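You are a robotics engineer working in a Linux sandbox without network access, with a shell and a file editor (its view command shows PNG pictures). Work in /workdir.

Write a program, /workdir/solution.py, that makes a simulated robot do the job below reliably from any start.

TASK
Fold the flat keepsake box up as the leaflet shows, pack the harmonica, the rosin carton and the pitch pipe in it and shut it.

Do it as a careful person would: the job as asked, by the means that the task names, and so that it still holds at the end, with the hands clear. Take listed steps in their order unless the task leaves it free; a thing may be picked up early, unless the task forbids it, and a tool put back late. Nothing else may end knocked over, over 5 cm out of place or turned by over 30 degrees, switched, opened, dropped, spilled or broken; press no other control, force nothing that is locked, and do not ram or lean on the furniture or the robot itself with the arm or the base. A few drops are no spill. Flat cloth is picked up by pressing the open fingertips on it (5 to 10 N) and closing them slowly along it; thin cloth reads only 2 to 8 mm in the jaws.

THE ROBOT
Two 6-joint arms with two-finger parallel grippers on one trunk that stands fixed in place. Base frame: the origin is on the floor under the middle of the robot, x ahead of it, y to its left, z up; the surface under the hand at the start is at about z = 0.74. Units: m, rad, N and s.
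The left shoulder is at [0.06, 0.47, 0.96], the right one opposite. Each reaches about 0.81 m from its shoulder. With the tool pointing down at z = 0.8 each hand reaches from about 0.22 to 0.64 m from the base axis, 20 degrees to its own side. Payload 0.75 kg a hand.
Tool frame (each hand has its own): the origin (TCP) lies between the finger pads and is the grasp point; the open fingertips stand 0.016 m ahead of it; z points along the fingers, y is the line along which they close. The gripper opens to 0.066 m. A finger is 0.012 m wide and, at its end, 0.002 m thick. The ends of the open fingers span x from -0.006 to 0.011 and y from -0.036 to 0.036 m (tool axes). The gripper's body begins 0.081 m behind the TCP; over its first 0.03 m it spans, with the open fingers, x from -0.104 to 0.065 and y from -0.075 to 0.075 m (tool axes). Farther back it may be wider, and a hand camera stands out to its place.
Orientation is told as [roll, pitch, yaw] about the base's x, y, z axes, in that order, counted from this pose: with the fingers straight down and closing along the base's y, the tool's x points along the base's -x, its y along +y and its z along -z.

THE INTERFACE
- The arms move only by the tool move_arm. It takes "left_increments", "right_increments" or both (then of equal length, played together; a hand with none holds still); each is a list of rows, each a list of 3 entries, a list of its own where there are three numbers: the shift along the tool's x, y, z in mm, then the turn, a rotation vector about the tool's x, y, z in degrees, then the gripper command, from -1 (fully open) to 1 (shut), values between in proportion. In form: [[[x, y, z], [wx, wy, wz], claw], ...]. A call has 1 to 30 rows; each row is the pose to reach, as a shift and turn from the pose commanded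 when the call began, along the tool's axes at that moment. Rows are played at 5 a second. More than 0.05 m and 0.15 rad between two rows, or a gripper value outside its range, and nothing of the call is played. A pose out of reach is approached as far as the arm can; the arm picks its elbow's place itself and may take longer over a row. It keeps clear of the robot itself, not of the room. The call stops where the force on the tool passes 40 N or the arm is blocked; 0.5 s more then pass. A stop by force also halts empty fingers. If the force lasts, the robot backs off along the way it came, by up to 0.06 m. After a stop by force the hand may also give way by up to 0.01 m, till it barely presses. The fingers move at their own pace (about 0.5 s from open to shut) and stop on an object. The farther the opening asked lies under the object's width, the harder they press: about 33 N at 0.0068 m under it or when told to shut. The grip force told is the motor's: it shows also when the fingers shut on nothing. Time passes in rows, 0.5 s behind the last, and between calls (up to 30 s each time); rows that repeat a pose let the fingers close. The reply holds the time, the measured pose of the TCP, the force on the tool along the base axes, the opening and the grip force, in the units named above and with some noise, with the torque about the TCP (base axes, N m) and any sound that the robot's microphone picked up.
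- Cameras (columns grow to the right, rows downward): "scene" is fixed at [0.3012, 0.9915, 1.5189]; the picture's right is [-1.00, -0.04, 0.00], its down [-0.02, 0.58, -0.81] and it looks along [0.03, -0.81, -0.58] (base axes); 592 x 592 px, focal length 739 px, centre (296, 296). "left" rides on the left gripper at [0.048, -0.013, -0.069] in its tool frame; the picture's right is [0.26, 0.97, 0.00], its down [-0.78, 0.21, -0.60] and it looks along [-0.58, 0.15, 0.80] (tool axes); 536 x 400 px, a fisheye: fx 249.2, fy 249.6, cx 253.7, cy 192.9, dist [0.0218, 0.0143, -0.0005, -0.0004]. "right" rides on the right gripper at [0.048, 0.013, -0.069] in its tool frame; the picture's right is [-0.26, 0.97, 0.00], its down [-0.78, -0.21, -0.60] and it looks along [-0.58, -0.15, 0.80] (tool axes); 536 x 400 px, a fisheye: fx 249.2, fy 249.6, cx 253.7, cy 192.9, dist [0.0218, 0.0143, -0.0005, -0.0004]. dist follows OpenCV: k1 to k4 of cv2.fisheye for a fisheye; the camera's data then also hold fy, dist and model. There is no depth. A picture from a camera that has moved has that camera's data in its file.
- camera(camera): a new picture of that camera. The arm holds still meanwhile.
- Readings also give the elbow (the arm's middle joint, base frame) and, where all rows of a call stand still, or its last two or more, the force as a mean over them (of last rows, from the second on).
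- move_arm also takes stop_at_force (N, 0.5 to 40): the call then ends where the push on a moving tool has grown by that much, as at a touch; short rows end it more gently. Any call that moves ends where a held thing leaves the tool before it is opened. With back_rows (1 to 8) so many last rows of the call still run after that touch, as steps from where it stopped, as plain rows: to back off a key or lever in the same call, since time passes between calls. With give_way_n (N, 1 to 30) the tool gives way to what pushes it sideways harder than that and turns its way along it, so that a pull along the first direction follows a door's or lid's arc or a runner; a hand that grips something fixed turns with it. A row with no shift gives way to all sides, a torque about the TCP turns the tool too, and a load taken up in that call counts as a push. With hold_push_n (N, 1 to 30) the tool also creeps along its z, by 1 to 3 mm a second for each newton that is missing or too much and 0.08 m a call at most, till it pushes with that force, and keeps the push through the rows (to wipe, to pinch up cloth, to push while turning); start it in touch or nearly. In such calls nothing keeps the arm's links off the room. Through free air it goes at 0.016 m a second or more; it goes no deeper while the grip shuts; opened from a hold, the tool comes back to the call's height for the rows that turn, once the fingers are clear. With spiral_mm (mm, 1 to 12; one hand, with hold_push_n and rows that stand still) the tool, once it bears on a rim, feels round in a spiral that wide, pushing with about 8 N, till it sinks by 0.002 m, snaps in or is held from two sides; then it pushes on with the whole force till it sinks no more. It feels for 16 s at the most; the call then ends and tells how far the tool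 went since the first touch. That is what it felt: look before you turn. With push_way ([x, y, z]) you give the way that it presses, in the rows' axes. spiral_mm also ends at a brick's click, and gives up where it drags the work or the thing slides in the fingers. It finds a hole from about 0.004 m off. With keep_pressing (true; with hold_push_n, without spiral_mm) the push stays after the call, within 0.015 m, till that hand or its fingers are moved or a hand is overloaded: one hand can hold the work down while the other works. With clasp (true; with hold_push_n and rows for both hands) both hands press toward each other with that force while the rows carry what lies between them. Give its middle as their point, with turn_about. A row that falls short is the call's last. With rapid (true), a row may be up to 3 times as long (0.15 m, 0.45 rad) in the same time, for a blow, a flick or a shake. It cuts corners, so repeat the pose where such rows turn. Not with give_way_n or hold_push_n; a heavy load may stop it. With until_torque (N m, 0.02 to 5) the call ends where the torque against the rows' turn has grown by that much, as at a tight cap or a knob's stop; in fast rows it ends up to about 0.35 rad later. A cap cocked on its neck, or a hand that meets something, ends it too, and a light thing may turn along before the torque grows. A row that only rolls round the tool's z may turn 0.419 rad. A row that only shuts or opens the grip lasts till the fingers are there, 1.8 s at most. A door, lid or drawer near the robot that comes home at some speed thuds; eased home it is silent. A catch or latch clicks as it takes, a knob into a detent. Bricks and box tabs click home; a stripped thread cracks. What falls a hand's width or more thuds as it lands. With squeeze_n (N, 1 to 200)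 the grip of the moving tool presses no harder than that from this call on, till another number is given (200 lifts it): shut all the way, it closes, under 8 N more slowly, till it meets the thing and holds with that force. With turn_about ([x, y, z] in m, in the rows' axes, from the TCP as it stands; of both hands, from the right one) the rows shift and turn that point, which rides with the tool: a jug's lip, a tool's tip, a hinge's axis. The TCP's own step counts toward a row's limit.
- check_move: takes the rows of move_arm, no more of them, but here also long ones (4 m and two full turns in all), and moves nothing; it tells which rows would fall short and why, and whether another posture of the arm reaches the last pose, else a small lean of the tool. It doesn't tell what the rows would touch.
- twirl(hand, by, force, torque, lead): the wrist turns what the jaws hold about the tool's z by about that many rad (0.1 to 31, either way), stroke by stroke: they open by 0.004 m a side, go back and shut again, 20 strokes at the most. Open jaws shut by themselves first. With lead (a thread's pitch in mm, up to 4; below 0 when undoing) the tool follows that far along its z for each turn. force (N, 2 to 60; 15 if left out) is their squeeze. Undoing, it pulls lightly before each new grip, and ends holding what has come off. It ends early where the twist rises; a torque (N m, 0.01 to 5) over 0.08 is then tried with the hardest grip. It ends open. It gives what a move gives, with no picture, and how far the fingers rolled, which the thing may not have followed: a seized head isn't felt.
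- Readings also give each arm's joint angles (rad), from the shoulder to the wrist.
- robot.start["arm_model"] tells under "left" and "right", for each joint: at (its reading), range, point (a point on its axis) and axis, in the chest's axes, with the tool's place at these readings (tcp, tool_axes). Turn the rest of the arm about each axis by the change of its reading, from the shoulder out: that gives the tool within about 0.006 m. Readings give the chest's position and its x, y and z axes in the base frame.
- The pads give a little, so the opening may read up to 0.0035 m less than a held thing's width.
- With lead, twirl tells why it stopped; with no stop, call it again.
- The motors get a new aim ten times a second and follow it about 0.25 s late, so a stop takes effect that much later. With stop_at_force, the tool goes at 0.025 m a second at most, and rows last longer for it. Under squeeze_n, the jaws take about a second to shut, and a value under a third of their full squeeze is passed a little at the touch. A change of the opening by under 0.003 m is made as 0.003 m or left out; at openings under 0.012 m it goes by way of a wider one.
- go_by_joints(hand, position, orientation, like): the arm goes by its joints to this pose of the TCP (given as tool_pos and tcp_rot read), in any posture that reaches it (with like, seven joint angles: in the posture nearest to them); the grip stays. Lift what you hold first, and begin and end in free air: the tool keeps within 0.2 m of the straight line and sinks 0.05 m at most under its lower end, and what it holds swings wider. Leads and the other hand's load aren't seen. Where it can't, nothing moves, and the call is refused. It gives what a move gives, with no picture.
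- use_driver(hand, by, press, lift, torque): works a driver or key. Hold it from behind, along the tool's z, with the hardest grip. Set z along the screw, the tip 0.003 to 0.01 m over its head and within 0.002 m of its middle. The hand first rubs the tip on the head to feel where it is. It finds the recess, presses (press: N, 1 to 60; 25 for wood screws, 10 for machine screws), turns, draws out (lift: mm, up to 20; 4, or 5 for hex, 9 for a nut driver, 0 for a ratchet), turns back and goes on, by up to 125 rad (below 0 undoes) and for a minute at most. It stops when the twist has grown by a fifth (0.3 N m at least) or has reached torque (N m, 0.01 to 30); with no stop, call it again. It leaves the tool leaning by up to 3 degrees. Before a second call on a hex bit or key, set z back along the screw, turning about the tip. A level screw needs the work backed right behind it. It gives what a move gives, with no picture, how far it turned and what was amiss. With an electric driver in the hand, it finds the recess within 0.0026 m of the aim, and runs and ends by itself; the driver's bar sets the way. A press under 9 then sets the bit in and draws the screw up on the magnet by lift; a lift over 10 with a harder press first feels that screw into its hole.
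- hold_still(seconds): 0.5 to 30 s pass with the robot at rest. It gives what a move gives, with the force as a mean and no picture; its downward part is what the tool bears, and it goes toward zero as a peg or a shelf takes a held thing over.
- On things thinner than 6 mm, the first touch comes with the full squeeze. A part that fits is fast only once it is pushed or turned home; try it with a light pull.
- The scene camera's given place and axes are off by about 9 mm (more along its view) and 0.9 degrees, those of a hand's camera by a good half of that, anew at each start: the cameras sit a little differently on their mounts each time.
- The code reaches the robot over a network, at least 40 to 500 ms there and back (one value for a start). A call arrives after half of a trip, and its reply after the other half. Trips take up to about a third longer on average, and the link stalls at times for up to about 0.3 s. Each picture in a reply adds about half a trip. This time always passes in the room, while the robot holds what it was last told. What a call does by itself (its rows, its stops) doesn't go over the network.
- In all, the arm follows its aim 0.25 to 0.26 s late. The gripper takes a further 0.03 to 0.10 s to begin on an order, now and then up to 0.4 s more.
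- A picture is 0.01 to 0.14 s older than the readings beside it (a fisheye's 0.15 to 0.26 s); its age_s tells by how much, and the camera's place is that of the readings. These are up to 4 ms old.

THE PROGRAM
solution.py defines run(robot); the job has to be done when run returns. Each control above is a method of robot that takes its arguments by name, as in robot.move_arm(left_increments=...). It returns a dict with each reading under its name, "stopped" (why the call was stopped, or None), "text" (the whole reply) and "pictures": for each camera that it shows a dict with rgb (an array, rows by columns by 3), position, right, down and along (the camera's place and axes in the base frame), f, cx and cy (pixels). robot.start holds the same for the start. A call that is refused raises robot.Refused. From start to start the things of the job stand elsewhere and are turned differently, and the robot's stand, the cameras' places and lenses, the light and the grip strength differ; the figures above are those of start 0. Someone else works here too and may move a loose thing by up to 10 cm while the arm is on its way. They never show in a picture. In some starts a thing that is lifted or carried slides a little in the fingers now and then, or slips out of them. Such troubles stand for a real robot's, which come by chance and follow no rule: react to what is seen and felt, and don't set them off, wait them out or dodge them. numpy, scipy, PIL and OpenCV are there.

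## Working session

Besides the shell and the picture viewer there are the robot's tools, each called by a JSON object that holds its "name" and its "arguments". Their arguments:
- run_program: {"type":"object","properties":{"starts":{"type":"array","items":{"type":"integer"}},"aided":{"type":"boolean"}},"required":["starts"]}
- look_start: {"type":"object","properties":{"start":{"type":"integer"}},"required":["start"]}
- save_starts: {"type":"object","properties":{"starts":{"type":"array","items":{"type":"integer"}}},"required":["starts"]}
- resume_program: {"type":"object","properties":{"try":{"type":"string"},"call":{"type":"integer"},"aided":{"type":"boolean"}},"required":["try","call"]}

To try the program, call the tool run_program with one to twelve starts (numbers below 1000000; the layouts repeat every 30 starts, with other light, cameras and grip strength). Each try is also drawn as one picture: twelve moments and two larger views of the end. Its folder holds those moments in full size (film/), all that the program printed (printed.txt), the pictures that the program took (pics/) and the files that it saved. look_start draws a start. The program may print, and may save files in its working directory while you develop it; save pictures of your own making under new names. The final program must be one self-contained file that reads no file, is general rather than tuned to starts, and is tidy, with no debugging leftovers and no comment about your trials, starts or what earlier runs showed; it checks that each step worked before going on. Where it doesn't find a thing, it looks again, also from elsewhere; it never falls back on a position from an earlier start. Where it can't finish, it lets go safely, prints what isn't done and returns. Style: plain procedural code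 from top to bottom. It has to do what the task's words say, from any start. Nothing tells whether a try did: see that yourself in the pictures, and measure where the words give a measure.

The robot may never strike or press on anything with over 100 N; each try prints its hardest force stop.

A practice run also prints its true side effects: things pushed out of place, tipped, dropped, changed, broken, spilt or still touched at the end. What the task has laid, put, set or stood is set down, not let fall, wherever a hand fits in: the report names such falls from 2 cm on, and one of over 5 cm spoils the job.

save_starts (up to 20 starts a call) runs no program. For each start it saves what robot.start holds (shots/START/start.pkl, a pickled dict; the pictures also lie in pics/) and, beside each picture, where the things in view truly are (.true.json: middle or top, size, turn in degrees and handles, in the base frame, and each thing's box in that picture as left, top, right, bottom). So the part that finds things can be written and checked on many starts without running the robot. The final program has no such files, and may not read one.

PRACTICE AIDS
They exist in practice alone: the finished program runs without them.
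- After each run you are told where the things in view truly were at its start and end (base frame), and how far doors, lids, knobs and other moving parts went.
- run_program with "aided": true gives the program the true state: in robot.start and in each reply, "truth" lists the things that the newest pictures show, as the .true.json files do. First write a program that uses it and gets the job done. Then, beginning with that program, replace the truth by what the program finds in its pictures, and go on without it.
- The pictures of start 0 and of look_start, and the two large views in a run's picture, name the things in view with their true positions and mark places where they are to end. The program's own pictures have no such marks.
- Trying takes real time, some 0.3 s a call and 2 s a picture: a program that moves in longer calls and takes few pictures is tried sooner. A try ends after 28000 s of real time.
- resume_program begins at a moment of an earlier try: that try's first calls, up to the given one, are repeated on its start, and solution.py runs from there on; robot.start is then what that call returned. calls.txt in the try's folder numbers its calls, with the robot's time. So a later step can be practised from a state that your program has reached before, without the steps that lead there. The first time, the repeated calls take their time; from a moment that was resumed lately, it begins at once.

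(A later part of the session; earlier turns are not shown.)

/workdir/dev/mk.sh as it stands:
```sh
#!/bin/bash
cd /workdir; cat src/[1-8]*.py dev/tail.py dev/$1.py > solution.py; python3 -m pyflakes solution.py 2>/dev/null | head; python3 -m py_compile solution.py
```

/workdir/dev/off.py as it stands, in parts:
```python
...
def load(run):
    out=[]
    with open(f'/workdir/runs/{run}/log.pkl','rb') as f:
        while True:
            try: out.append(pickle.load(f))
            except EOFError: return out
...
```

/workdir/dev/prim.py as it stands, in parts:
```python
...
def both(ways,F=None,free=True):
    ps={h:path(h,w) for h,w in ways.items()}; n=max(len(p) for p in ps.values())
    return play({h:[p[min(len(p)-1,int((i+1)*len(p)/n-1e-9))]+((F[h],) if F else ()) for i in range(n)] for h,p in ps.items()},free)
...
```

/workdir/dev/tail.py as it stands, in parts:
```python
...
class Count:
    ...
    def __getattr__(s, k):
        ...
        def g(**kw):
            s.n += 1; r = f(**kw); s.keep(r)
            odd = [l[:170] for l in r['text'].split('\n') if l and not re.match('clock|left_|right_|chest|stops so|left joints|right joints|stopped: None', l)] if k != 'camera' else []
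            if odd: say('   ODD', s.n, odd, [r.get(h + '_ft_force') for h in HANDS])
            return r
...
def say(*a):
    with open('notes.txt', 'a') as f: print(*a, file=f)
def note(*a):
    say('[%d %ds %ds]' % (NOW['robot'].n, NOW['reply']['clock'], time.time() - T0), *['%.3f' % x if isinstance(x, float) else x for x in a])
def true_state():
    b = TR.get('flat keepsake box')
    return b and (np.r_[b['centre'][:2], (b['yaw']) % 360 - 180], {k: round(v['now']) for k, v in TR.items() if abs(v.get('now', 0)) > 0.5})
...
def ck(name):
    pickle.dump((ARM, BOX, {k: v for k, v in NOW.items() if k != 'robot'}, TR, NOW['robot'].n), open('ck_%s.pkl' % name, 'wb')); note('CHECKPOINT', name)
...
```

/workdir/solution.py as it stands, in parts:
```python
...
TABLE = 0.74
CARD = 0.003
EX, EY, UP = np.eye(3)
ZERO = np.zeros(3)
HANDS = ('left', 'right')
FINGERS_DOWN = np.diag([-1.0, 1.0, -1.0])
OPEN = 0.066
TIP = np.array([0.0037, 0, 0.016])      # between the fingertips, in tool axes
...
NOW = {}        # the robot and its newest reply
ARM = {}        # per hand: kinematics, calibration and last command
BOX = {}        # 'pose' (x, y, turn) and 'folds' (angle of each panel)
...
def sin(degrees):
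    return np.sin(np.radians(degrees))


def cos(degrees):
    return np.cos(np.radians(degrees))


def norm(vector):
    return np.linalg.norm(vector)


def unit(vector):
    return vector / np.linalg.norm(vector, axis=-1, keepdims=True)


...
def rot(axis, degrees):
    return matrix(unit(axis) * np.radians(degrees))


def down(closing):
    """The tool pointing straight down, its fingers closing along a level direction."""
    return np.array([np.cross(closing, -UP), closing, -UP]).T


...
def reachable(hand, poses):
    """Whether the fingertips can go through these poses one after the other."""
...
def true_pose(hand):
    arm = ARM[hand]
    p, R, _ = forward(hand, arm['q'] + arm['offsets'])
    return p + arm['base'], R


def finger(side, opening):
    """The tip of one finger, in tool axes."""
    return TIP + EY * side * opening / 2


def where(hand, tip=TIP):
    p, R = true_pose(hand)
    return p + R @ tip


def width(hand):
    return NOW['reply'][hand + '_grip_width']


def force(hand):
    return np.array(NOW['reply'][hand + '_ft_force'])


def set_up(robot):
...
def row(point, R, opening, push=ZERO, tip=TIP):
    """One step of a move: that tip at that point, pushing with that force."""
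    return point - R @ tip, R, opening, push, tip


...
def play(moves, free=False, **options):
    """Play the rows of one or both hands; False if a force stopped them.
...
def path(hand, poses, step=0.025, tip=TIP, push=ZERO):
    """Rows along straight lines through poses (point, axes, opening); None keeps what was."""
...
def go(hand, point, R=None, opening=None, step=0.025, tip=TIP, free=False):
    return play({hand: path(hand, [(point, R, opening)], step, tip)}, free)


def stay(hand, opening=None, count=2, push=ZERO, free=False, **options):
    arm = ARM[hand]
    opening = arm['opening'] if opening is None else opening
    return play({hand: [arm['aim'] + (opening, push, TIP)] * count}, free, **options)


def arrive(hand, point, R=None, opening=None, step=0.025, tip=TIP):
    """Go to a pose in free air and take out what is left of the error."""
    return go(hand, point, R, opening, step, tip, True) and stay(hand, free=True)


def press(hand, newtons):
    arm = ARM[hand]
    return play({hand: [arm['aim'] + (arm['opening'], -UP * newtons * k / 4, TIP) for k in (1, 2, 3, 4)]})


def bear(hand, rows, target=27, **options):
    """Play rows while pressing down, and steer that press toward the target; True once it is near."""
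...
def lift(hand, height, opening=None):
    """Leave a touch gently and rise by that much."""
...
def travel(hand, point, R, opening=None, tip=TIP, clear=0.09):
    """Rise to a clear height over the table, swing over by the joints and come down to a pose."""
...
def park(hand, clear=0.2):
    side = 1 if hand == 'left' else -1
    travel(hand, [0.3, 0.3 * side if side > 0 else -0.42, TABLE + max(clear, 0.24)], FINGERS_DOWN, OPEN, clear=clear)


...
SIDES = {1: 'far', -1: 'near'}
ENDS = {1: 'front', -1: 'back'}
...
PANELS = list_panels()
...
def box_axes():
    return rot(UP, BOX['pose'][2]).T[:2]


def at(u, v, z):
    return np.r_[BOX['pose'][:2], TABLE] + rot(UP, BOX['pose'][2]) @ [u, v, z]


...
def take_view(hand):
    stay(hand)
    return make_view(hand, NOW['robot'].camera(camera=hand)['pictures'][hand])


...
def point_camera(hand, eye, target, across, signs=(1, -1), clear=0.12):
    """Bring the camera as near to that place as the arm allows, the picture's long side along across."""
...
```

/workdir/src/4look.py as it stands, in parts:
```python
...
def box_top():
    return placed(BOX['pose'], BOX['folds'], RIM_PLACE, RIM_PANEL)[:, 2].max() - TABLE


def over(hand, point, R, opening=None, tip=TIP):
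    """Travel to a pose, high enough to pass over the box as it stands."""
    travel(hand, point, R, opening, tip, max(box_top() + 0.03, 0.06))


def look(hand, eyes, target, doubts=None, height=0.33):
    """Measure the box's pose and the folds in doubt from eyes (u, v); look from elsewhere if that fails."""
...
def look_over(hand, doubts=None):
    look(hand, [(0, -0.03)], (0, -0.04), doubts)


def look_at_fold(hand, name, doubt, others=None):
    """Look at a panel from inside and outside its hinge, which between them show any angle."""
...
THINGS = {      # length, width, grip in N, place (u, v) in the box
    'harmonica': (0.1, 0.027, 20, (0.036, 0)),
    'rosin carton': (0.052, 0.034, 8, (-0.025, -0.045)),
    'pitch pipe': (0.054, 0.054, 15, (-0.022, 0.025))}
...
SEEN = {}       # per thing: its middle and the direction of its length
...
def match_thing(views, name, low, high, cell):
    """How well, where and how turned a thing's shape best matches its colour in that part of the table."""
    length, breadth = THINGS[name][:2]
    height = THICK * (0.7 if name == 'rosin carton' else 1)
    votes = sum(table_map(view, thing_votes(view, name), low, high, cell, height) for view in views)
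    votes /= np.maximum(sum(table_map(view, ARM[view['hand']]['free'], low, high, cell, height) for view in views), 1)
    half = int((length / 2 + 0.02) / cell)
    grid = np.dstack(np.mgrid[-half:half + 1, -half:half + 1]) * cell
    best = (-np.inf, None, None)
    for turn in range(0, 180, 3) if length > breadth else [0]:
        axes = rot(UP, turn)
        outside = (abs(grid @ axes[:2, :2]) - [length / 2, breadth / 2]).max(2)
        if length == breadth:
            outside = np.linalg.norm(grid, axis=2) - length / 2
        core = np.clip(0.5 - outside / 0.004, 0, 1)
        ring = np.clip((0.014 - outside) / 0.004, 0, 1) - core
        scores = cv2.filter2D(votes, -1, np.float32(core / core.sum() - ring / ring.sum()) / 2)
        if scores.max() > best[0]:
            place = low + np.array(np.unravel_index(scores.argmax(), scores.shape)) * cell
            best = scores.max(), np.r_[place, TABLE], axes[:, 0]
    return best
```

```bash
cd /workdir; python3 - <<'E'
s=open('src/4look.py').read()
s=s.replace("core = np.clip(0.5 - outside / 0.004, 0, 1)\n        ring = np.clip((0.014 - outside) / 0.004, 0, 1) - core","core = np.clip(0.2 - outside / 0.004, 0, 1)\n        ring = np.clip((0.013 - outside) / 0.004, 0, 1) - core")
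s+='''

def survey_things(names, height=0.37):
    """Look over the table on the left and note where each thing most likely lies."""
    views = []
    for eye, target, across in (((0.3, 0.2), (0.33, 0.19), EY), ((0.42, 0.22), (0.55, 0.19), EY),
                                ((0.4, 0.36), (0.45, 0.25), EX), ((0.4, 0.2), (0.45, 0.08), EX),
                                ((0.3, 0.1), (0.34, 0), EY)):
        point_camera('left', np.r_[eye, TABLE + height], np.r_[target, TABLE], across, (1,), box_top() + 0.035)
        views.append(take_view('left'))
    for name in names:
        score, *SEEN[name] = match_thing(views, name, np.array([0.18, -0.2]), np.array([0.76, 0.5]), 0.003)
        note('survey', name, score, SEEN[name][0])


def find_thing(name):
    """Look at a thing from right above where it was, and over the whole table if it is not there."""
    for height in (0, 0.37, 0.3, 0.42):
        if height:
            survey_things([name], height)
        for _ in range(2):
            middle = SEEN[name][0]
            point_camera('left', middle + 0.27 * UP, middle, EY, clear=box_top() + 0.035)
            score, *place = match_thing([take_view('left')], name, middle[:2] - 0.15, middle[:2] + 0.15, 0.0015)
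            note('hover', name, score, place[0], TR.get(name, {}).get('centre'))
            if score < 0.55:
                break
            SEEN[name] = place
            if norm(place[0] - middle) < 0.04:
                return
    raise RuntimeError(f'the {name} was not found')
'''
open('src/4look.py','w').write(s)
E
cat > src/5move.py <<'E'


# ---------------------------------------------------------------- moving and holding the box

SPOTS = {       # where the box has to lie for the arms to reach what a step needs
    'far side': (0.35, -0.17, 0), 'near side': (0.405, -0.24, 0), 'ears': (0.375, -0.26, 0),
    'inner wall': (0.375, -0.26, 0), 'front wall': (0.312, -0.155, 0), 'flap': (0.385, -0.1, 0),
    'near wing': (0.385, -0.1, 0), 'far wing': (0.385, -0.1, -20), 'lid': (0.31, -0.08, 0), 'shut': (0.35, -0.04, 15)}


def first_reachable(hand, ways, what):
    """The first of several ways, each a list of poses, that the hand can follow."""
    for way in ways:
        if reachable(hand, [pose[:2] for pose in way]):
            return way
    raise RuntimeError(f'the {hand} hand cannot reach {what}')


def carried_along(spot, place, closing):
    """Poses of a hand that stays at one place on the box while the box goes to a spot."""
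    change = spot - BOX['pose']
    count = int(max(norm(change[:2]) / 0.012, abs(change[2]) / 3, 2)) + 1
    poses = [BOX['pose'] + change * share for share in np.linspace(0, 1, count + 1)]
    return [(np.r_[pose[:2], TABLE] + rot(UP, pose[2]) @ place, down(rot(UP, pose[2]) @ closing)) for pose in poses]


def drag(spot):
    """Slide the flat box by pressing on it with the open fingertips."""
    hand = 'right'
    way = first_reachable(hand, [carried_along(spot, [u, v, CARD], EY) for u in (0, 0.06, -0.06, 0.11)
                                 for v in (-0.04, -0.1, -0.16)], 'the flat box')
    point, R = way[0]
    over(hand, point + 0.04 * UP, R, OPEN)
    arrive(hand, point + 0.012 * UP)
    go(hand, point, step=0.004)
    press(hand, 16)
    push = 5.5 * unit(way[-1][0] - point + 1e-6) - 16 * UP
    play({hand: [row(point, R, OPEN, push) for point, R in way]})
    lift(hand, 0.05)


def shift(spot):
    """Slide the box by its raised far side."""
    hand = 'right'
    u = 0.093 + 0.03 * cos(BOX['folds']['far side'])
    way = first_reachable(hand, [carried_along(spot, [side * u, v, 0.032], -EX) for side in SIDES
                                 for v in (-0.01, -0.03, -0.05) if BOX['folds'][SIDES[side] + ' side'] > 70], 'the box')
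    point, R = way[0]
    over(hand, point + 0.045 * UP, R, 0.045)
    arrive(hand, point, step=0.012)
    stay(hand, 0, 5, squeeze_n=12)
    arrive(hand, *way[-1], step=0.012)
    stay(hand, 0.03, 3)
    lift(hand, 0.05)


def bring_box(step, slack=0.012):
    """Move the box to the spot for a step, unless it lies within that slack of it."""
    spot = np.array(SPOTS[step])
    for _ in range(6):
        off = BOX['pose'] - spot
        if norm(off[:2]) < slack and abs(off[2]) < slack * 300:
            return
        if BOX['folds']['far side'] > 70:
            shift(spot)
        else:
            drag(spot)
        BOX['pose'] = spot
        look_over('right')
        slack += 0.001
    raise RuntimeError('the box could not be moved into place')


def pin(hand, point, R, newtons):
    """Hold the box down with the shut fingertips."""
    arm = ARM[hand]
    over(hand, point + 0.04 * UP, R, 0)
    arrive(hand, point + 0.012 * UP)
    go(hand, point + 0.001 * UP, step=0.004)
    press(hand, 12)
    arm['press'], rows = 16, [arm['aim'] + (0, ZERO, TIP)] * 2
    for _ in range(5):
        if bear(hand, rows, newtons):
            break


def withdraw(hand):
    lift(hand, 0.04)
    park(hand, box_top() + 0.035)
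E
cat > src/6fold.py <<'E'


# ---------------------------------------------------------------- raising a panel that lies on the table

CREASES = {     # point on the hinge, outer finger, length, steepest lean, resting angle wanted, first bend
    'far side': ((0.0915, -0.02), -1, 0.0515, 50, 82, 150),
    'near side': ((-0.0915, -0.02), 1, 0.0515, 50, 82, 150),
    'inner wall': ((0, 0.151), 1, 0.0526, 47, 16, 62),
    'flap': ((0, -0.33), -1, 0.042, 50, 80, 160),
    'near wing': ((-0.087, -0.235), 1, 0.0425, 50, 54, 110),
    'far wing': ((0.087, -0.235), -1, 0.0425, 44, 54, 110)}


def stroke(name, bend):
    """Press one fingertip down behind a hinge and fold the panel up to that angle with the other."""
    hand, arm, rest = 'right', ARM['right'], max(BOX['folds'][name], 0)
    place, side, length, steepest = CREASES[name][:4]
    hinge, out = at(*place, CARD), np.array(PANELS[name][2]) @ box_axes()
    behind = min(0.046, length - 0.003, OPEN - length * cos(rest) - CARD * sin(rest) - 0.006)
    inner, outer, foot = finger(-side, OPEN), finger(side, OPEN), hinge - out * behind

    def leaning(lean):
        return rot(np.cross(out, UP), lean) @ down(side * out)

    def pivot(lean, opening, asked=None, push=ZERO, back=0):
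        point = foot - out * back + UP * 0.002 * sin(max(lean, 0))
        return row(point, leaning(lean), opening if asked is None else asked, push, finger(-side, opening))

    def narrowest(lean):
        return behind * cos(lean) + CARD + length * cos(min(92 if lean >= steepest else 86, bend - lean))

    arm.update(press=22, overloaded=False)
    over(hand, foot + 0.06 * UP, leaning(0), OPEN, inner)
    if rest < 14:       # feel for the table, then keep the outer fingertip just over it
        beside = foot + out * OPEN - CARD * UP
        arrive(hand, beside + 0.012 * UP, leaning(-6), tip=outer)
        go(hand, beside, step=0.004, tip=outer)
        play({hand: [row(beside, leaning(-6), OPEN, -UP * newtons, outer) for newtons in (6, 12, 18, 24)]})
        table, lean = where(hand, outer)[2], -2.2
        foot[2] = table + CARD
        for _ in range(12):
            firm = bear(hand, [pivot(lean, OPEN)] * 2)
            gap = (where(hand, outer)[2] - table) * 1000
            if firm and 0.25 < gap < 0.9:
                break
            lean += 0.4 if gap <= 0.25 else (0.55 - gap) / 1.15
    else:
        lean = 0
        go(hand, foot + 0.008 * UP, step=0.008, tip=inner, free=True)
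        go(hand, foot, step=0.004, tip=inner)
        press(hand, 16)
        for _ in range(5):
            if bear(hand, [pivot(lean, OPEN)] * 2):
                break
    foot[2] = where(hand, inner)[2]
    upright, closed, slipped = lean, 0.006, False
    for _ in range(40):     # close on the panel's edge, then lean over with it
        opening = width(hand)
        tight = opening < narrowest(lean) + 0.002 or (closed < 0.0007 and opening < 0.0655)
        slipped = rest < 20 and lean > upright and closed > 0.005
        if slipped or arm['overloaded'] or (tight and lean >= steepest):
            break
        leans = np.linspace(lean, min(steepest, lean + 6), 4)[1:] if tight or lean > upright else [lean] * 2
        lean = leans[-1]
        asked = max(opening - 0.008, narrowest(lean))
        bear(hand, [pivot(each, max(asked, opening - closed), asked) for each in leans], squeeze_n=11 if rest < 25 else 15)
        closed = max(opening - width(hand), 0)
    opening, back, reached = width(hand), 0, 0
    last = (behind * sin(180 - bend) + CARD) / sin(180 - bend + lean)
    for _ in range(8 if behind > 0.03 else 0):      # draw the panel over, since it springs back
        if arm['overloaded'] or reached > bend - 1:
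            break
        openings = np.linspace(opening, max(last, opening - 0.005), 3)
        bear(hand, [pivot(lean, each, push=-5 * out, back=back) for each in openings], squeeze_n=30)
        opening, tip = openings[-1], where(hand, finger(side, width(hand)))
        across, up = (tip - hinge) @ out, tip[2] - foot[2]
        reached = np.degrees(np.arctan2(up, across) + np.arcsin(min(CARD / np.hypot(across, up), 1)))
        if opening <= last:
            back, last = back + 0.001, last - 0.003
    opening = width(hand)
    note('stroke', name, 'rest %.0f behind %.0f lean %.0f w %.0f reached %.0f/%.0f' % (rest, behind * 1000, lean, opening * 1000, reached, bend), 'SLIP' * bool(slipped), 'OVER' * arm['overloaded'], 'true', TR.get(name, {}).get('now'))
    foot, arm['press'] = where(hand, finger(-side, opening)) - UP * 0.002 * sin(lean), 20
    bear(hand, [pivot(lean + (min(lean, 12) - lean) * share, min(OPEN, opening + 0.004 + (OPEN - opening) * share))
                for share in np.linspace(0, 1, 12)[1:]])
    lift(hand, 0.06)
    return reached


def crease(name):
    """Stroke a panel until it rests at the angle wanted."""
    wanted, bend = CREASES[name][4:]
    ears = {ear: 6 for ear in PANELS if PANELS[ear][0] == name and 'ear' in ear}
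    slack = 0.012
    for _ in range(16):
        if BOX['folds'][name] >= wanted:
            return
        bring_box(name, slack)
        reached = stroke(name, bend)
        BOX['folds'][name] = min(BOX['folds'][name] + 15, wanted)
        rest = look_at_fold('right', name, 25, ears)
        if reached > bend - 8:
            bend = min(bend + max(wanted + 3 - rest, 0) / 0.7, 172)
        slack = 0.02
    raise RuntimeError(f'the {name} does not stay folded')


# ---------------------------------------------------------------- the ears

def ear_frame(su, sv, height):
    """An ear's hinge at that height, the way out of the box across it and the way out along it."""
    U, V = box_axes()
    tilt = 0.04 * cos(BOX['folds'][SIDES[su] + ' side'])
    return at(su * (0.0915 + tilt), sv * 0.0932, height), su * U, sv * V, tilt


def fold_ear(su, sv, bend):
    """Take an ear from above and turn it in about its upright hinge, farther than it has to stay."""
    hand, name = 'right', f'{SIDES[su]} {ENDS[sv]} ear'
    hinge, U, V, tilt = ear_frame(su, sv, 0.031)

    def pose(angle, sign):
        along = V * cos(angle) - U * sin(angle)
        return hinge + 0.038 * along - U * tilt * min(1, angle / 60), down(sign * np.cross(UP, along)), None

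    angles = np.r_[np.linspace(BOX['folds'][name], bend, 24), np.linspace(bend, 88, 9)]
    way = first_reachable(hand, [[pose(angle, sign) for angle in angles] for sign in (1, -1)], f'the {name}')
    over(hand, way[0][0] + 0.04 * UP, way[0][1], 0.04)
    arrive(hand, way[0][0], step=0.012)
    stay(hand, 0, 4, squeeze_n=30)
    note('ear', name, 'w %.1f' % (width(hand) * 1000))
    if width(hand) > 0.0008:
        play({hand: path(hand, way[:24])})
        note('   bent', TR.get(name, {}).get('now'), (where(hand) - way[23][0]) * 1000)
        play({hand: path(hand, way[24:])})
        BOX['folds'][name] = 0.52 * bend
    lift(hand, 0.045, 0.02)


def crimp_ear(su):
    """Pinch a back ear flat against its side, so that it rests square."""
    hand, name = 'right', f'{SIDES[su]} back ear'
    hinge, U, V, _ = ear_frame(su, -1, 0.028)

    def pose(angle, sign):
        slant = min(42, (180 - angle) / 2)
        closing = U * cos(slant) - V * sin(slant)
        tip = hinge + 0.036 * (V * cos(angle) - U * sin(angle)) + 0.002 * (V * sin(angle) + U * cos(angle))
        opening = np.clip(((hinge - tip) @ U + 0.002 + 0.016 * sin(slant)) / cos(slant), 0.003, OPEN)
        return tip + closing * opening / 2, down(sign * closing), opening

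    angles = np.linspace(BOX['folds'][name] - 18, 180, 18)
    way = first_reachable(hand, [[pose(angle, sign) for angle in angles] for sign in (1, -1)], f'the {name}')
    over(hand, way[0][0] + 0.04 * UP, *way[0][1:])
    arrive(hand, way[0][0], step=0.012)
    play({hand: path(hand, way)}, squeeze_n=30)
    stay(hand, 0, 3)
    note('crimp', name, 'w %.1f' % (width(hand) * 1000), TR.get(name, {}).get('now'))
    play({hand: path(hand, way[::-2])})
    lift(hand, 0.045)
    BOX['folds'][name] = 95


def fold_ears():
    ears = {f'{SIDES[su]} {ENDS[sv]} ear': (su, sv) for su, sv in ((1, -1), (-1, -1), (-1, 1), (1, 1))}
    for turn in range(4):
        loose = [name for name in ears if BOX['folds'][name] < (66 if 'front' in name else 87 - 2 * turn)]
        if not loose:
            return
        bring_box('ears')
        pin('left', at(0, 0.19, CARD), rot(-EX - 0.176 * EY, 40) @ FINGERS_DOWN, 16)
        for name in loose:
            if BOX['folds'][name] < 66:
                fold_ear(*ears[name], 152 + 4 * turn)
            if 'back' in name and BOX['folds'][name] >= 66:
                crimp_ear(ears[name][0])
        lift('right', 0.06)
        withdraw('left')
        look('right', [(-0.1, 0), (0.1, 0)], (0, 0), dict.fromkeys(ears, 35))
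    raise RuntimeError('the ears do not stay folded in')


# ---------------------------------------------------------------- the double front wall

def heading(angle):
    return np.array([cos(angle), sin(angle)])


def roll_wall():
    """Raise the front wall by its inner wall, roll that down inside, and end gripping both."""
    hand, V = 'left', box_axes()[1]
    hinge, folds = at(-0.01, 0.0967, CARD / 2), BOX['folds']

    def rolled(wall, fold, aside=0):
        slope = wall + fold
        edge = 0.051 * heading(wall) + 0.0067 * heading(wall + 0.3 * fold) + 0.0492 * heading(slope)
        v, z = edge - 0.012 * heading(max(slope, 75)) + CARD * heading(max(slope, 75) - 90)
        lean = np.clip((262 - slope) * 0.55, -3, 40)
        R = rot(np.cross(UP, V), lean) @ rot(V, -min(22, (40 - lean) * 0.7)) @ down(V)
        opening = np.clip((CARD - v) / cos(lean), 0.008, OPEN) if wall >= 88 else np.clip((slope - 70) * 0.0007, 0, 0.05)
        push = 3 * (UP * cos(slope) - V * sin(slope)) - UP * np.clip((fold - 110) * 0.4, 0, 9)
        return row(hinge + V * (v + aside) + UP * z, R, opening, push, finger(-1, opening))

    wall, fold = max(folds['front wall'], 0), folds['wall top'] + folds['inner wall']
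    p, R, opening = rolled(wall, fold, 0.015)[:3]
    over(hand, p + R @ TIP + 0.04 * UP + 0.01 * V, R, opening)
    arrive(hand, p + R @ TIP, step=0.01)
    bias = ARM[hand]['bias']
    way = [(wall + 14 * share, fold + 27 * share) for share in np.linspace(0, 1, 5)]
    way += [(angle, fold + 27) for angle in np.linspace(min(wall + 20, 90), 90, 14)]
    way += [(90, angle) for angle in np.arange(fold + 33, 180, 6)] + [(90, 180)]
    for first in range(0, len(way), 3):
        rows = [rolled(*angles) for angles in way[first:first + 3]]
        play({hand: rows}, way[first][1] < 100, squeeze_n=200)
        note('   roll', np.round(way[first:first + 3][-1]), [TR.get(n, {}).get('now') for n in ('front wall', 'wall top', 'inner wall')], (true_pose(hand)[0] - ARM[hand]['aim'][0]) * 1000, 'w %.1f' % (width(hand) * 1000))
    play({hand: [rows[-1][:2] + (0,) + rows[-1][3:]] * 4})
    ARM[hand]['bias'] = bias
    note('rolled w %.1f' % (width(hand) * 1000), [TR.get(n, {}).get('now') for n in ('front wall', 'wall top', 'inner wall')], rot(UP, -BOX['pose'][2]) @ (where(hand) - at(0, 0, 0)) * 1000)
    return 0.005 < width(hand) < 0.013


def seat_tabs():
    """Press on the top of the double wall, which the left hand holds shut, till the tabs are in their slots."""
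    U, V = box_axes()
    point, R = at(0.06, 0.0927, 0.056), rot(U, 18) @ rot(V, 22) @ down(U)
    travel('right', point + 0.03 * U - 0.09 * V + 0.04 * UP, R, 0)
    arrive('right', point + 0.012 * UP)
    go('right', point, step=0.004)
    stay('left', 0.014, 2, -9 * UP)
    stay('left', 0, 4, -9 * UP, squeeze_n=7)
    for newtons in range(8, 45, 6):
        if not stay('right', 0, 3, -newtons * UP) or force('right')[2] > 31 or norm(force('right')) > 34:
            break
        note('   seat', newtons, force('right'), rot(UP, -BOX['pose'][2]) @ (where('right') - at(0, 0, 0)) * 1000, [TR.get(n, {}).get('now') for n in ('front wall', 'wall top', 'inner wall')])
    note('   seat', newtons, force('right'), rot(UP, -BOX['pose'][2]) @ (where('right') - at(0, 0, 0)) * 1000, [TR.get(n, {}).get('now') for n in ('front wall', 'wall top', 'inner wall')])
    stay('left', 0.05, 3)
    note('   open', force('right'), rot(UP, -BOX['pose'][2]) @ (where('right') - at(0, 0, 0)) * 1000, [TR.get(n, {}).get('now') for n in ('front wall', 'wall top', 'inner wall')])
    lift('right', 0.008)
    go('right', where('right') + 0.02 * U - 0.06 * V + 0.02 * UP)


def close_front():
    folds = BOX['folds']
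    if folds['front wall'] < 25:
        crease('inner wall')
    for _ in range(5):
        if BOX['folds']['front wall'] > 83:
            return
        bring_box('front wall')
        U, V = box_axes()
        pin('right', at(0, -0.03, CARD), rot(U, 30) @ down(-U), 22)
        held = roll_wall()
        lift('right', 0.008)
        go('right', at(0, -0.08, 0.12))
        if held:
            seat_tabs()
        lift('left', 0.08, 0.05)
        park('left', 0.14)
        BOX['folds'].update({'front wall': 75, 'wall top': 90, 'inner wall': 90, 'far front ear': 90, 'near front ear': 90})
        if look_at_fold('right', 'front wall', 30) <= 83:
            BOX['folds'].update({'wall top': 38, 'inner wall': 70})
            look('right', [(0.18, 0.08), (-0.12, 0.08)], (0, 0.06), {'front wall': 8, 'inner wall': 35}, 0.24)
    raise RuntimeError('the tabs of the inner wall do not stay in their slots')
E
cat > src/7pack.py <<'E'


# ---------------------------------------------------------------- picking and placing

def grasps(name, middle, along, goal, closing):
    """Pairs of tool axes to take a thing and to set it down with, the best first."""
    length, breadth = THINGS[name][:2]
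    toward = unit((ARM['left']['shoulder'] - middle) * [1, 1, 0])
    others = [SEEN[other][0] + SEEN[other][1] * share * (THINGS[other][0] - THINGS[other][1])
              for other in SEEN if other != name for share in (-0.5, 0, 0.5)]
    options = []
    for turn in range(0, 360, 180 if length > breadth else 30):
        across = rot(UP, turn) @ np.cross(UP, along)
        room = min([norm(middle + side * across * 0.04 - other) for side in SIDES for other in others] + [0.05])
        for lean in (16, 24, 8, 30):
            for sign in (-1, 1):
                cost = abs(lean - 17) - 20 * np.cross(UP, across) @ toward - 1500 * room + sign
                options.append((cost, rot(across, -lean) @ down(sign * across), rot(closing, -lean) @ down(sign * closing)))
    for _, start, end in sorted(options, key=lambda option: option[0]):
        if all(reachable('left', [(point + z * UP, R) for z in (0, 0.04)]) for point, R in ((middle, start), (goal, end))):
            return start, end
    return None


def rake(name):
    """Draw a thing that lies too far off nearer, with the fingertips behind it."""
    hand = 'left'
    (middle, along), (length, breadth) = SEEN[name], THINGS[name][:2]
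    toward = unit((ARM[hand]['shoulder'] - middle) * [1, 1, 0])
    pull = np.cross(UP, along) if length > breadth else toward
    pull = pull * np.sign(pull @ toward)
    sideways = np.cross(UP, pull)
    ways = [[(middle - pull * (breadth / 2 + 0.01 + 0.014 * np.tan(np.radians(lean + 11))) + pull * distance + z * UP,
              rot(sideways, lean) @ down(sign * sideways), 0.6 * length)
             for distance, z in ((0, 0.035), (0, 0.007), (0.1, 0.007), (0.09, 0.04))]
            for lean in (20, 28, 36, 44) for sign in (-1, 1)]
    way = first_reachable(hand, ways, f'the {name}')
    over(hand, *way[0])
    arrive(hand, way[0][0] - 0.01 * UP)
    play({hand: path(hand, way[1:], 0.008)})
    SEEN[name] = [middle + 0.08 * pull, along]


def holds(name):
    return abs(width('left') - THINGS[name][1] + 0.001) < 0.005


def carry(name, goal, closing):
    """Take a thing and set it down at the goal, the fingers closing that way; False if that failed."""
    hand, arm = 'left', ARM['left']
    _, breadth, grip, _ = THINGS[name]
    find_thing(name)
    axes = grasps(name, *SEEN[name], goal, closing)
    if not axes:
        rake(name)
        return False
    middle = SEEN[name][0]
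    over(hand, middle + 0.06 * UP, axes[0], OPEN)
    score, closer, _ = match_thing([take_view(hand)], name, middle[:2] - 0.09, middle[:2] + 0.09, 0.001)
    note('closer', name, score, (closer - middle) * 1000)
    if score < 0.35 or norm(closer - middle) > 0.02:
        return False
    if score > 0.6:
        middle = closer
    arrive(hand, middle + 0.028 * UP, opening=min(breadth + 0.02, OPEN))
    go(hand, middle + 0.005 * UP, step=0.008)
    stay(hand, 0, 6, squeeze_n=grip)
    note('grip', name, 'w %.1f' % (width(hand) * 1000))
    arm['carrying'] = holds(name)
    if arm['carrying']:
        travel(hand, goal + 0.075 * UP, axes[1], clear=0.08)
        arm['carrying'] = holds(name) and stay(hand, free=True) and go(hand, goal + 0.017 * UP, step=0.012, free=True)
    done = arm['carrying'] and holds(name)
    arm['carrying'] = False
    if done:
        go(hand, goal + 0.005 * UP, step=0.004)
        SEEN[name] = [np.r_[goal[:2], TABLE], np.cross(UP, closing)]
    note('carried', name, done, 'w %.1f' % (width(hand) * 1000))
    stay(hand, min(breadth + 0.01, OPEN), 3)
    lift(hand, 0.08)
    return done


def in_the_way(name):
    middle, along = SEEN[name]
    length, breadth = THINGS[name][:2]
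    ends = [middle + along * side * (length - breadth) / 2 for side in SIDES]
    return any(end[0] - breadth / 2 < 0.5 and end[1] - breadth / 2 < 0.095 for end in ends)


def make_room():
    """Put aside the things that lie where the box has to go."""
    survey_things(THINGS)
    for name in THINGS:
        for _ in range(5):
            if not in_the_way(name):
                break
            places = [np.array([x, y, TABLE]) for x in np.arange(0.3, 0.5, 0.02) for y in np.arange(0.19, 0.31, 0.02)]
            goal = max(places, key=lambda place: min([norm(place - SEEN[other][0]) for other in THINGS if other != name] + [0.13]))
            carry(name, goal, EX)
        else:
            raise RuntimeError(f'the {name} could not be put aside')
    park('left')


def is_packed(name):
    u, v = box_axes() @ (SEEN[name][0] - at(0, 0, 0))
    return max(abs(u), abs(v)) < 0.08


def pack():
    for name, (_, _, _, place) in THINGS.items():
        for _ in range(7):
            if is_packed(name):
                break
            carry(name, at(*place, CARD), box_axes()[0])
        else:
            raise RuntimeError(f'the {name} could not be packed')
E
cat > src/8shut.py <<'E'


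# ---------------------------------------------------------------- the lid

def on_lid(u, swing, along, off):
    """A point along the lid from its hinge and off its outer face, the lid swung up that far from flat."""
    v, z = 0.051 * heading(180 - min(swing, 90)) + along * heading(180 - swing) + off * heading(270 - swing)
    return at(u, v - 0.0965, z + CARD / 2)


def lid_swing():
    return BOX['folds']['back wall'] + BOX['folds']['lid']


def look_at_lid(hand, doubt, wings=3):
    doubts = {'back wall': doubt, 'lid': doubt, 'flap': 5, 'far wing': wings, 'near wing': wings}
    look(hand, [(-0.12, -0.05), (0.12, 0.02)], (0, -0.07), doubts, max(0.33, box_top() + 0.16))


def start_lid():
    """Lift the lid by a wing, so that it rests high enough for a hand to get under it."""
    hand = 'right'
    for turn in range(4):
        if lid_swing() > 15:
            return
        bring_box('lid')
        U = box_axes()[0]
        pin('left', at(-0.03, -0.02, CARD), rot(U, -25) @ down(U), 22)
        u = 0.087 + 0.028 * cos(BOX['folds']['far wing'])
        way = [(on_lid(u, swing, 0.065, -0.02), rot(U, -0.4 * swing) @ down(-U), None)
               for swing in np.r_[np.linspace(max(lid_swing(), 0), 94 + 4 * turn, 19), np.linspace(94, 55, 7)]]
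        over(hand, way[0][0] + 0.05 * UP, way[0][1], 0.035)
        arrive(hand, way[0][0], step=0.012)
        stay(hand, 0, 4, squeeze_n=20)
        note('wing w %.1f' % (width(hand) * 1000))
        play({hand: path(hand, way)})
        stay(hand, 0.03, 3)
        go(hand, way[-1][0] + rot(U, -45) @ UP * 0.05)
        BOX['folds'].update({'back wall': 18, 'lid': 2})
        lift('left', 0.07)
        withdraw('left')
        look_at_lid(hand, 10)
    raise RuntimeError('the lid does not stay off the table')


def pushing(swing, along=0.14, off=0.004, u=0, twist=0, opening=0):
    """A pose of the right hand with one fingertip on the lid's outer face."""
    U, V = box_axes()
    R = rot(UP * sin(swing) - V * cos(swing), -twist) @ rot(U, np.clip(160 - swing, 15, min(70, 36 + swing))) @ down(U)
    return on_lid(u, swing, along, off) - R[:, 1] * opening / 2, R, opening


def push_lid_up():
    """With the left hand on the front wall, push back wall and lid up until the lid leans over the box."""
    hand, swing, U = 'right', lid_swing(), box_axes()[0]
    pin('left', at(0, 0.093, 0.056), rot(U, -45) @ down(U), 14)
    travel(hand, *pushing(swing, 0.22, 0.04), clear=box_top() + 0.05)
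    arrive(hand, *pushing(swing, off=0.03))
    for swings in np.array_split(np.linspace(swing, 121, 33), 3):
        play({hand: path(hand, [pushing(each) for each in swings])}, True)
        note('   push', swings[-1], lidst())


def stand_lid():
    start_lid()
    bring_box('shut')
    push_lid_up()
    play({'right': path('right', [pushing(swing) for swing in range(120, 24, -4)] + [pushing(28, 0.22, 0.02)])})
    BOX['folds'].update({'back wall': 37, 'lid': 8})
    park('right', box_top() + 0.05)
    lift('left', 0.04)
    look_at_lid('left', 10)


def together(left, right, squeeze=ZERO):
    """Move both hands through their poses in step, pushing toward each other with that force."""
    rows = dict(left=path('left', left, push=-squeeze), right=path('right', right, push=squeeze))
    count = max(map(len, rows.values()))
    play({hand: [own[((k + 1) * len(own) - 1) // count] for k in range(count)] for hand, own in rows.items()}, True)
    note('   both', lidst(), *[(true_pose(k)[0] - ARM[k]['aim'][0]) * 1000 for k in HANDS])


def enter_wings():
    """Press both wings in and bring the lid down between the hands till they are inside the box."""
    U, V = box_axes()
    slant = U * cos(54) + V * sin(54)

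    def far(swing, u):
        return on_lid(u, swing, 0.135, -0.024), rot(np.cross(UP, slant), 54) @ down(np.cross(slant, UP)), 0

    def near(swing, u, off=0.004):
        return pushing(swing, off=off, u=0.061 - u, twist=22, opening=OPEN)

    push_lid_up()
    play({'right': path('right', [pushing(121, u=-0.056, opening=OPEN), near(121, 0.117)])}, True)
    lift('left', 0.02)
    point, R, _ = far(121, 0.12)
    go('left', point + 0.07 * V + 0.005 * U, R)
    go('left', point, free=True)
    together([far(121, 0.105)], [near(121, 0.105)])
    for u in (0.09, 0.08):
        together([far(121, u)], [near(121, u)], 5 * U)
    for swing in range(128, 153, 8):
        together([far(swing - 4, 0.08), far(swing, 0.08)], [near(swing - 4, 0.08), near(swing, 0.08)], 5 * U)
    together([far(152, 0.105)], [near(152, 0.105)])
    together([far(152, 0.125)], [near(152, 0.105, 0.04)])
    go('left', where('left') + 0.08 * V + 0.03 * UP)
    BOX['folds'].update({'back wall': 91, 'lid': 61, 'far wing': 88, 'near wing': 88})
    park('right', 0.24)


def tuck_flap():
    """Lower the lid, push the flap in behind the front wall, and press the lid home."""
    U, swing = box_axes()[0], min(lid_swing(), 160)
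    R = rot(U, -56) @ down(U)
    over('left', at(0, 0.16, 0.08), R, 0)
    arrive('left', at(0, 0.135, 0.08))
    over('right', *pushing(swing, off=0.03))
    stay('right', free=True)
    together([(at(0, 0.118, 0.073), R, 0)], [pushing(each) for each in np.linspace(swing + 2, 163.5, 4)])
    go('left', at(0, 0.079, 0.073), step=0.008)
    note('   tucked', lidst())
    play({'right': path('right', [pushing(each) for each in (165, 167, 169, 171)])})
    go('left', at(0, 0.13, 0.08))
    note('   away', lidst())
    play({'right': path('right', [pushing(each) for each in (173, 175, 177, 179, 180)])})
    press('right', 10)
    note('   home', lidst(), where('right'), force('right'))
    BOX['folds'].update({'lid': 85})
    lift('right', 0.05)
    withdraw('left')


def shut():
    for _ in range(5):
        if lid_swing() < 140:
            bring_box('shut', 0.02)
            enter_wings()
            look_at_lid('left', 15, 12)
        else:
            tuck_flap()
            look('right', [(-0.16, 0), (0.16, 0)], (0, 0), {'lid': 10, 'flap': 8}, 0.22)
            if lid_swing() > 175:
                return
    raise RuntimeError('the lid does not stay shut')
E
cat >> dev/tail.py <<'E'
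def lidst():
    t = true_state()
    return '' if not t else ' '.join('%s=%d' % (k, t[1].get(k, 0)) for k in ('back wall', 'lid', 'flap', 'far wing', 'near wing')) + ' %s' % t[0]
def noted(fit, doubts):
    t = true_state(); short = lambda k: ''.join(w[0] for w in k.split()) if ' ' in k else k
    names = [k for k in fit['doubts'] if k in (doubts or {}) or (t and abs(t[1].get(k, 0) - fit['folds'][k]) > 4)]
    note('look %.2f' % fit['share'], fit['pose'], *([(fit['pose'] - t[0]) * [1000, 1000, 1]] if t else []), ' '.join('%s=%.0f~%.1f' % (short(k), fit['folds'][k], fit['doubts'][k]) + ('/%d' % t[1].get(k, 0) if t else '') for k in names))
E
sed -i "s/stops so|left joints|right joints|stopped: None/stops so|left joints|right joints|stopped: None/" dev/tail.py
cat > dev/x2.py <<'E'
STAGES = [('calibrate', calibrate), ('room', make_room), ('far', lambda: crease('far side')), ('near', lambda: crease('near side')), ('ears', fold_ears), ('front', close_front),
          ('flap', lambda: crease('flap')), ('nwing', lambda: crease('near wing')), ('fwing', lambda: crease('far wing')), ('stand', stand_lid), ('pack', pack), ('shut', shut)]
def stages(first=0, last=99):
    import traceback
    for name, f in STAGES[first:last]:
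        NOW['tag'] = name
        try: f()
        except Exception as e:
            say(traceback.format_exc()); print('FAILED', name, repr(e)[:150]); return
        NOW['seen'] = dict(SEEN); ck(name)
    for h in HANDS: park(h)
    print('DONE', lidst())
def run(robot):
    set_up(Count(robot)); stages()
E
dev/mk.sh x2; grep -n "joints allow" dev/tail.py | cut -c1-100; grep -c . solution.py
```

```text
1336
```

```bash
cd /workdir; python3 - <<'E'
import json
for n in (1,9,20,26,24,7):
    tr={t['name']:t for c in ('scene','left','right') for t in json.load(open(f'/workdir/shots/{n}/pics/000_{c}.true.json'))['things']}
    print({k:v for k,v in tr['box leaflet'].items() if k!='box'})
E
cat > dev/dry2.py <<'E'
"""Kinematic dry run of all steps with scripted sight: reach and clearance from the leaflet."""
import sys,pickle,json,os,traceback
import numpy as np, cv2
from scipy.spatial.transform import Rotation as Rot
code=compile(open('/workdir/solution.py').read(),'/workdir/solution.py','exec'); os.makedirs('/tmp/dry',exist_ok=True); os.chdir('/tmp/dry')
def one(n,seed,first,last,noise):
    rng=np.random.default_rng(seed); st=pickle.load(open(f'/workdir/shots/{n}/start.pkl','rb'))
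    tr={t['name']:t for c in ('scene','left','right') for t in json.load(open(f'/workdir/shots/{n}/pics/000_{c}.true.json'))['things']}
    G={}; exec(code,G); M={}; exec(code,M); lf=tr['box leaflet']; near={}
    RL=M['rot'](M['UP'],lf['yaw']); cl=np.r_[lf['centre'][:2],0.74]; sz=np.array(lf['size']); ax=int(np.argmin(sz[:2]))
    body=np.array([(x,y,z) for x,s,z in ((0.028,0.075,-0.1),(-0.028,0.075,-0.1),(-0.104,0.024,-0.1),(0.065,0.03,-0.07),(0,0.036,0.016),(0.03,0.066,-0.04),(-0.025,0.066,-0.05),(0,0.03,-0.25)) for y in (s,-s)])
    class Robot:
        class Refused(Exception): pass
        start=st
        def __init__(s):
            M['set_up'](s); s.r=dict(st); s.cmd={h:M['ARM'][h]['command'] for h in M['HANDS']}; s.q={h:M['ARM'][h]['q'] for h in M['HANDS']}; s.n=0; s.pts={}
        def move_arm(s,**k):
            s.r=dict(s.r); s.n+=1; s.r['clock']+=0.5+0.2*max(len(v) for kk,v in k.items() if 'incr' in kk)
            for h in M['HANDS']:
                rows=k.get(h+'_increments')
                if not rows: continue
                p0,R0=s.cmd[h]; prev=s.cmd[h]; assert len(rows)<=30
                for d,w,g in rows:
                    cur=(p0+R0@np.array(d)/1000,R0@M['matrix'](np.radians(w)))
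                    assert np.linalg.norm(cur[0]-prev[0])<0.05 and np.linalg.norm(M['rotvec'](cur[1]@prev[1].T))<0.15 and -1<=g<=1,('row too long',h,cur[0]-prev[0])
                    prev=cur; P=cur[0]+body@cur[1].T; L=(P-cl)@RL; L=abs(L); hz=P[:,2]-0.74
                    gap=np.maximum.reduce([L[:,1-ax]-sz[1-ax]/2,L[:,ax]-sz[ax]/2*(1-hz/sz[2]),hz-sz[2]]).min(); tag=G['NOW'].get('tag')
                    if gap<0.012: near[tag,h,'leaflet']=min(near.get((tag,h,'leaflet'),1),gap)
                    s.pts[h]=P
                    if len(s.pts)==2 and len([x for x in k if 'incr' in x])==1:
                        gap=np.linalg.norm(s.pts['left'][:,None]-s.pts['right'][None],axis=2).min()
                        if gap<0.05: near[tag,h,'hand']=min(near.get((tag,h,'hand'),1),gap)
                    if P[:,0].min()<0.17: near[tag,h,'trunk']=min(near.get((tag,h,'trunk'),1),P[:,0].min())
                    r=np.linalg.norm(cur[0]-0.2*cur[1][:,2]-M['ARM'][h]['shoulder'])
                    if r>0.6: near[tag,h,'reach']=max(near.get((tag,h,'reach'),0),r)
                    qc=M['inverse'](h,*cur,s.q[h])[0]; qc=qc-M['SAG']*M['forward'](h,qc)[2][2]; s.q[h]=np.clip(s.q[h],qc-M['FRICTION'],qc+M['FRICTION'])
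                s.cmd[h]=cur; a=G['ARM'][h]; qq=s.q[h] if not a['strain'].any() else s.q[h]-a['strain']; p,R,_=M['forward'](h,qq)
                s.r[h+'_tool_pos']=list(p); s.r[h+'_tcp_rot']=list(Rot.from_matrix(R@M['FINGERS_DOWN']).as_euler('xyz')); s.r[h+'_joint angles']=list(np.insert(qq,2,0)); s.r[h+"_grip_width"]=max((1-g)*0.033,0.002); s.r[h+'_ft_force']=[0,0,a.get('press',0)]
            return s.r
    b=tr['flat keepsake box']; BOX=G['BOX']; TH={k:[np.r_[tr[k]['centre'][:2],0.74],M['rot'](M['UP'],tr[k]['yaw'])[:,0]] for k in G['THINGS']}; cnt={}
    def cal(): BOX.update(pose=np.r_[b['centre'][:2],b['yaw']%360-180],folds=dict(M['FLAT'])); G['park']('right'); G['park']('left')
    def read_box(views,doubts,turn):
        f=dict(BOX['folds']); pose=BOX['pose'].copy()
        for k,d in doubts.items():
            if d==25 and k in G['CREASES']: f[k]=min(f[k]+20,G['CREASES'][k][4]+3)
            if k=='front wall' and d==30: cnt[k]=cnt.get(k,0)+1; f[k]=90 if cnt[k]>seed%2 else 52
        if doubts.get('lid')==15: cnt['lid']=cnt.get('lid',0)+1; f.update({'back wall':50,'lid':30} if cnt['lid']<=seed%2 else {})
        if doubts.get('lid')==10 and doubts.get('flap')==8: f['lid']=89
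        if not doubts: a=rng.uniform(0,7); pose=pose+noise*np.r_[np.cos(a)*0.0115,np.sin(a)*0.0115,rng.choice([-3.5,3.5])]
        return dict(pose=pose,folds=f,share=1,error=np.zeros(3),doubts={})
    G.update(take_view=lambda h: G['stay'](h),read_box=read_box,noted=lambda *a:0,note=lambda *a:0,ck=lambda *a:0,holds=lambda n:True,say=lambda *a: print(*[l[:150] for l in a[0].split('\n') if 'File' in l and 'line' in l][1:]))
    def match(views,name,low,high,cell):
        if name in G['SEEN']: TH[name]=G['SEEN'][name]
        return (0.9,*TH[name])
    G['match_thing']=match; rw=G['roll_wall']; G['roll_wall']=lambda: rw() or True
    rk=G['rake']; G['rake']=lambda n: (print(' rake',n,G['NOW']['tag']),rk(n))
    S=G['STAGES']; S[0]=('calibrate',cal)
    if first>1: S[1]=('room',lambda: (G['SEEN'].update(TH)))
    if last=='items':
        def jump(): BOX.update(pose=np.array(G['SPOTS']['shut']),folds=dict({k:90 for k in M['FLAT']},**{'back wall':37,'lid':8}))
        S[2:]=[('jump',jump),('pack',G['pack'])]
    r=Robot(); G['set_up'](r); G['stages'](); print(n,seed,r.n,'moves %.0f s'%r.r['clock'],{' '.join(map(str,k)):round(float(v),3) for k,v in near.items()},flush=True)
for a in sys.argv[2:]:
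    one(int(a)%30,int(a),2 if sys.argv[1]=='box' else 0,sys.argv[1],1)
E
time python3 dev/dry2.py all 19
```

```text
{'name': 'box leaflet', 'centre': [0.661, -0.013, 0.873], 'size': [0.42, 0.193, 0.265], 'yaw': -96.0, 'tilt': 0, 'foot_top_z': [0.74, 1.005]}
{'name': 'box leaflet', 'centre': [0.609, -0.117, 0.873], 'size': [0.42, 0.193, 0.265], 'yaw': -89.0, 'tilt': 0, 'foot_top_z': [0.74, 1.005]}
{'name': 'box leaflet', 'centre': [0.641, -0.034, 0.873], 'size': [0.42, 0.193, 0.265], 'yaw': -84.0, 'tilt': 0, 'foot_top_z': [0.74, 1.005]}
{'name': 'box leaflet', 'centre': [0.647, 0.045, 0.873], 'size': [0.42, 0.193, 0.265], 'yaw': -86.0, 'tilt': 0, 'foot_top_z': [0.74, 1.005]}Traceback (most recent call last):
  File "<stdin>", line 4, in <module>
KeyError: 'box leaflet'
Traceback (most recent call last):
  File "/workdir/dev/dry2.py", line 64, in <module>
    one(int(a)%30,int(a),2 if sys.argv[1]=='box' else 0,sys.argv[1],1)
    ~~~^^^^^^^^^^^^^^^^^^^^^^^^^^^^^^^^^^^^^^^^^^^^^^^^^^^^^^^^^^^^^^^
  File "/workdir/dev/dry2.py", line 9, in one
    G={}; exec(code,G); M={}; exec(code,M); lf=tr['box leaflet']; near={}
                                               ~~^^^^^^^^^^^^^^^
KeyError: 'box leaflet'

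real	0m0.405s
user	0m0.485s
sys	0m0.063s
```

```bash
cd /workdir; sed -i "s/lf=tr\['box leaflet'\]/lf=tr.get('box leaflet',dict(centre=[2,2],yaw=90,size=[0.42,0.193,0.265]))/" dev/dry2.py; time python3 dev/dry2.py all 19 20
```

```text
  File "/workdir/solution.py", line 1557, in shut   File "/workdir/solution.py", line 1532, in tuck_flap   File "/workdir/solution.py", line 836, in over   File "/workdir/solution.py", line 359, in travel
FAILED shut RuntimeError('the left hand cannot get over [0.288 0.113 0.82 ]')
19 19 838 moves 1449 s {'far right trunk': 0.157, 'ears right hand': 0.016, 'ears left hand': 0.012, 'front left hand': 0.019, 'front right hand': 0.012, 'stand left hand': 0.014, 'stand right hand': 0.049, 'shut right trunk': 0.15}
  File "/workdir/solution.py", line 1557, in shut   File "/workdir/solution.py", line 1532, in tuck_flap   File "/workdir/solution.py", line 836, in over   File "/workdir/solution.py", line 359, in travel
FAILED shut RuntimeError('the left hand cannot get over [0.296 0.123 0.82 ]')
20 20 743 moves 1266 s {'far right trunk': 0.163, 'ears right hand': 0.016, 'ears left hand': 0.012, 'front left hand': 0.018, 'front right hand': 0.012, 'stand left hand': 0.013, 'stand right hand': 0.049, 'shut right trunk': 0.157}
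real	0m17.061s
user	0m17.236s
sys	0m0.020s
```

```bash
cd /workdir; python3 - <<'E'
s=open('dev/dry2.py').read()
s=s.replace("tag=G['NOW'].get('tag')","tag='>'.join([f.name for f in traceback.extract_stack(limit=12) if 'solution' in f.filename and f.name not in ('g','play','stages','<lambda>','go','travel','stay','bear')][-3:]) if (d,w,g)==tuple(rows[0]) else tag")
open('dev/dry2.py','w').write(s)
s=open('src/8shut.py').read()
s=s.replace('''    over('left', at(0, 0.16, 0.08), R, 0)
    arrive('left', at(0, 0.135, 0.08))
''','''    over('left', at(0, 0.17, 0.09), rot(U, -30) @ down(U), 0)
    arrive('left', at(0, 0.135, 0.08), R)
''')
open('src/8shut.py','w').write(s)
E
dev/mk.sh x2; time python3 dev/dry2.py all 19 20 | tr ',' '\n'
```

```text
DONE 
19 19 860 moves 1506 s {'crease>stroke right trunk': 0.157
 'fold_ears>fold_ear>over right hand': 0.023
 'fold_ears>fold_ear>arrive right hand': 0.026
 'fold_ears>fold_ear right hand': 0.016
 'fold_ears>fold_ear>lift right hand': 0.032
 'fold_ears>withdraw>lift left hand': 0.037
 'fold_ears>withdraw>park left hand': 0.012
 'close_front>roll_wall left hand': 0.021
 'close_front>lift right hand': 0.038
 'close_front>seat_tabs>arrive right hand': 0.019
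 'close_front>seat_tabs right hand': 0.012
 'close_front>seat_tabs left hand': 0.025
 'close_front>seat_tabs>lift right hand': 0.02
 'close_front>lift left hand': 0.019
 'start_lid>pin>over left hand': 0.024
 'stand_lid>start_lid right hand': 0.049
 'stand_lid>start_lid>lift left hand': 0.03
 'start_lid>withdraw>lift left hand': 0.022
 'start_lid>withdraw>park left hand': 0.014
 'shut>enter_wings right trunk': 0.167
 'shut>enter_wings>together right trunk': 0.15
 'shut>enter_wings>park right trunk': 0.157
 'shut>tuck_flap left hand': 0.04
 'shut>tuck_flap right hand': 0.03
 'tuck_flap>withdraw>park left hand': 0.041}
DONE 
20 20 765 moves 1323 s {'crease>stroke right trunk': 0.163
 'fold_ears>fold_ear>over right hand': 0.023
 'fold_ears>fold_ear>arrive right hand': 0.026
 'fold_ears>fold_ear right hand': 0.016
 'fold_ears>fold_ear>lift right hand': 0.032
 'fold_ears>withdraw>lift left hand': 0.036
 'fold_ears>withdraw>park left hand': 0.012
 'close_front>roll_wall left hand': 0.023
 'close_front>lift right hand': 0.049
 'close_front>seat_tabs>arrive right hand': 0.021
 'close_front>seat_tabs right hand': 0.012
 'close_front>seat_tabs left hand': 0.024
 'close_front>seat_tabs>lift right hand': 0.02
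 'close_front>lift left hand': 0.018
 'start_lid>pin>over left hand': 0.02
 'stand_lid>start_lid right hand': 0.049
 'stand_lid>start_lid>lift left hand': 0.03
 'start_lid>withdraw>lift left hand': 0.022
 'start_lid>withdraw>park left hand': 0.013
 'shut>enter_wings>together right trunk': 0.157
 'shut>enter_wings>park right trunk': 0.165
 'shut>tuck_flap left hand': 0.04
 'shut>tuck_flap right hand': 0.03
 'tuck_flap>withdraw>park left hand': 0.045}
real	0m19.487s
user	0m19.584s
sys	0m0.056s
```

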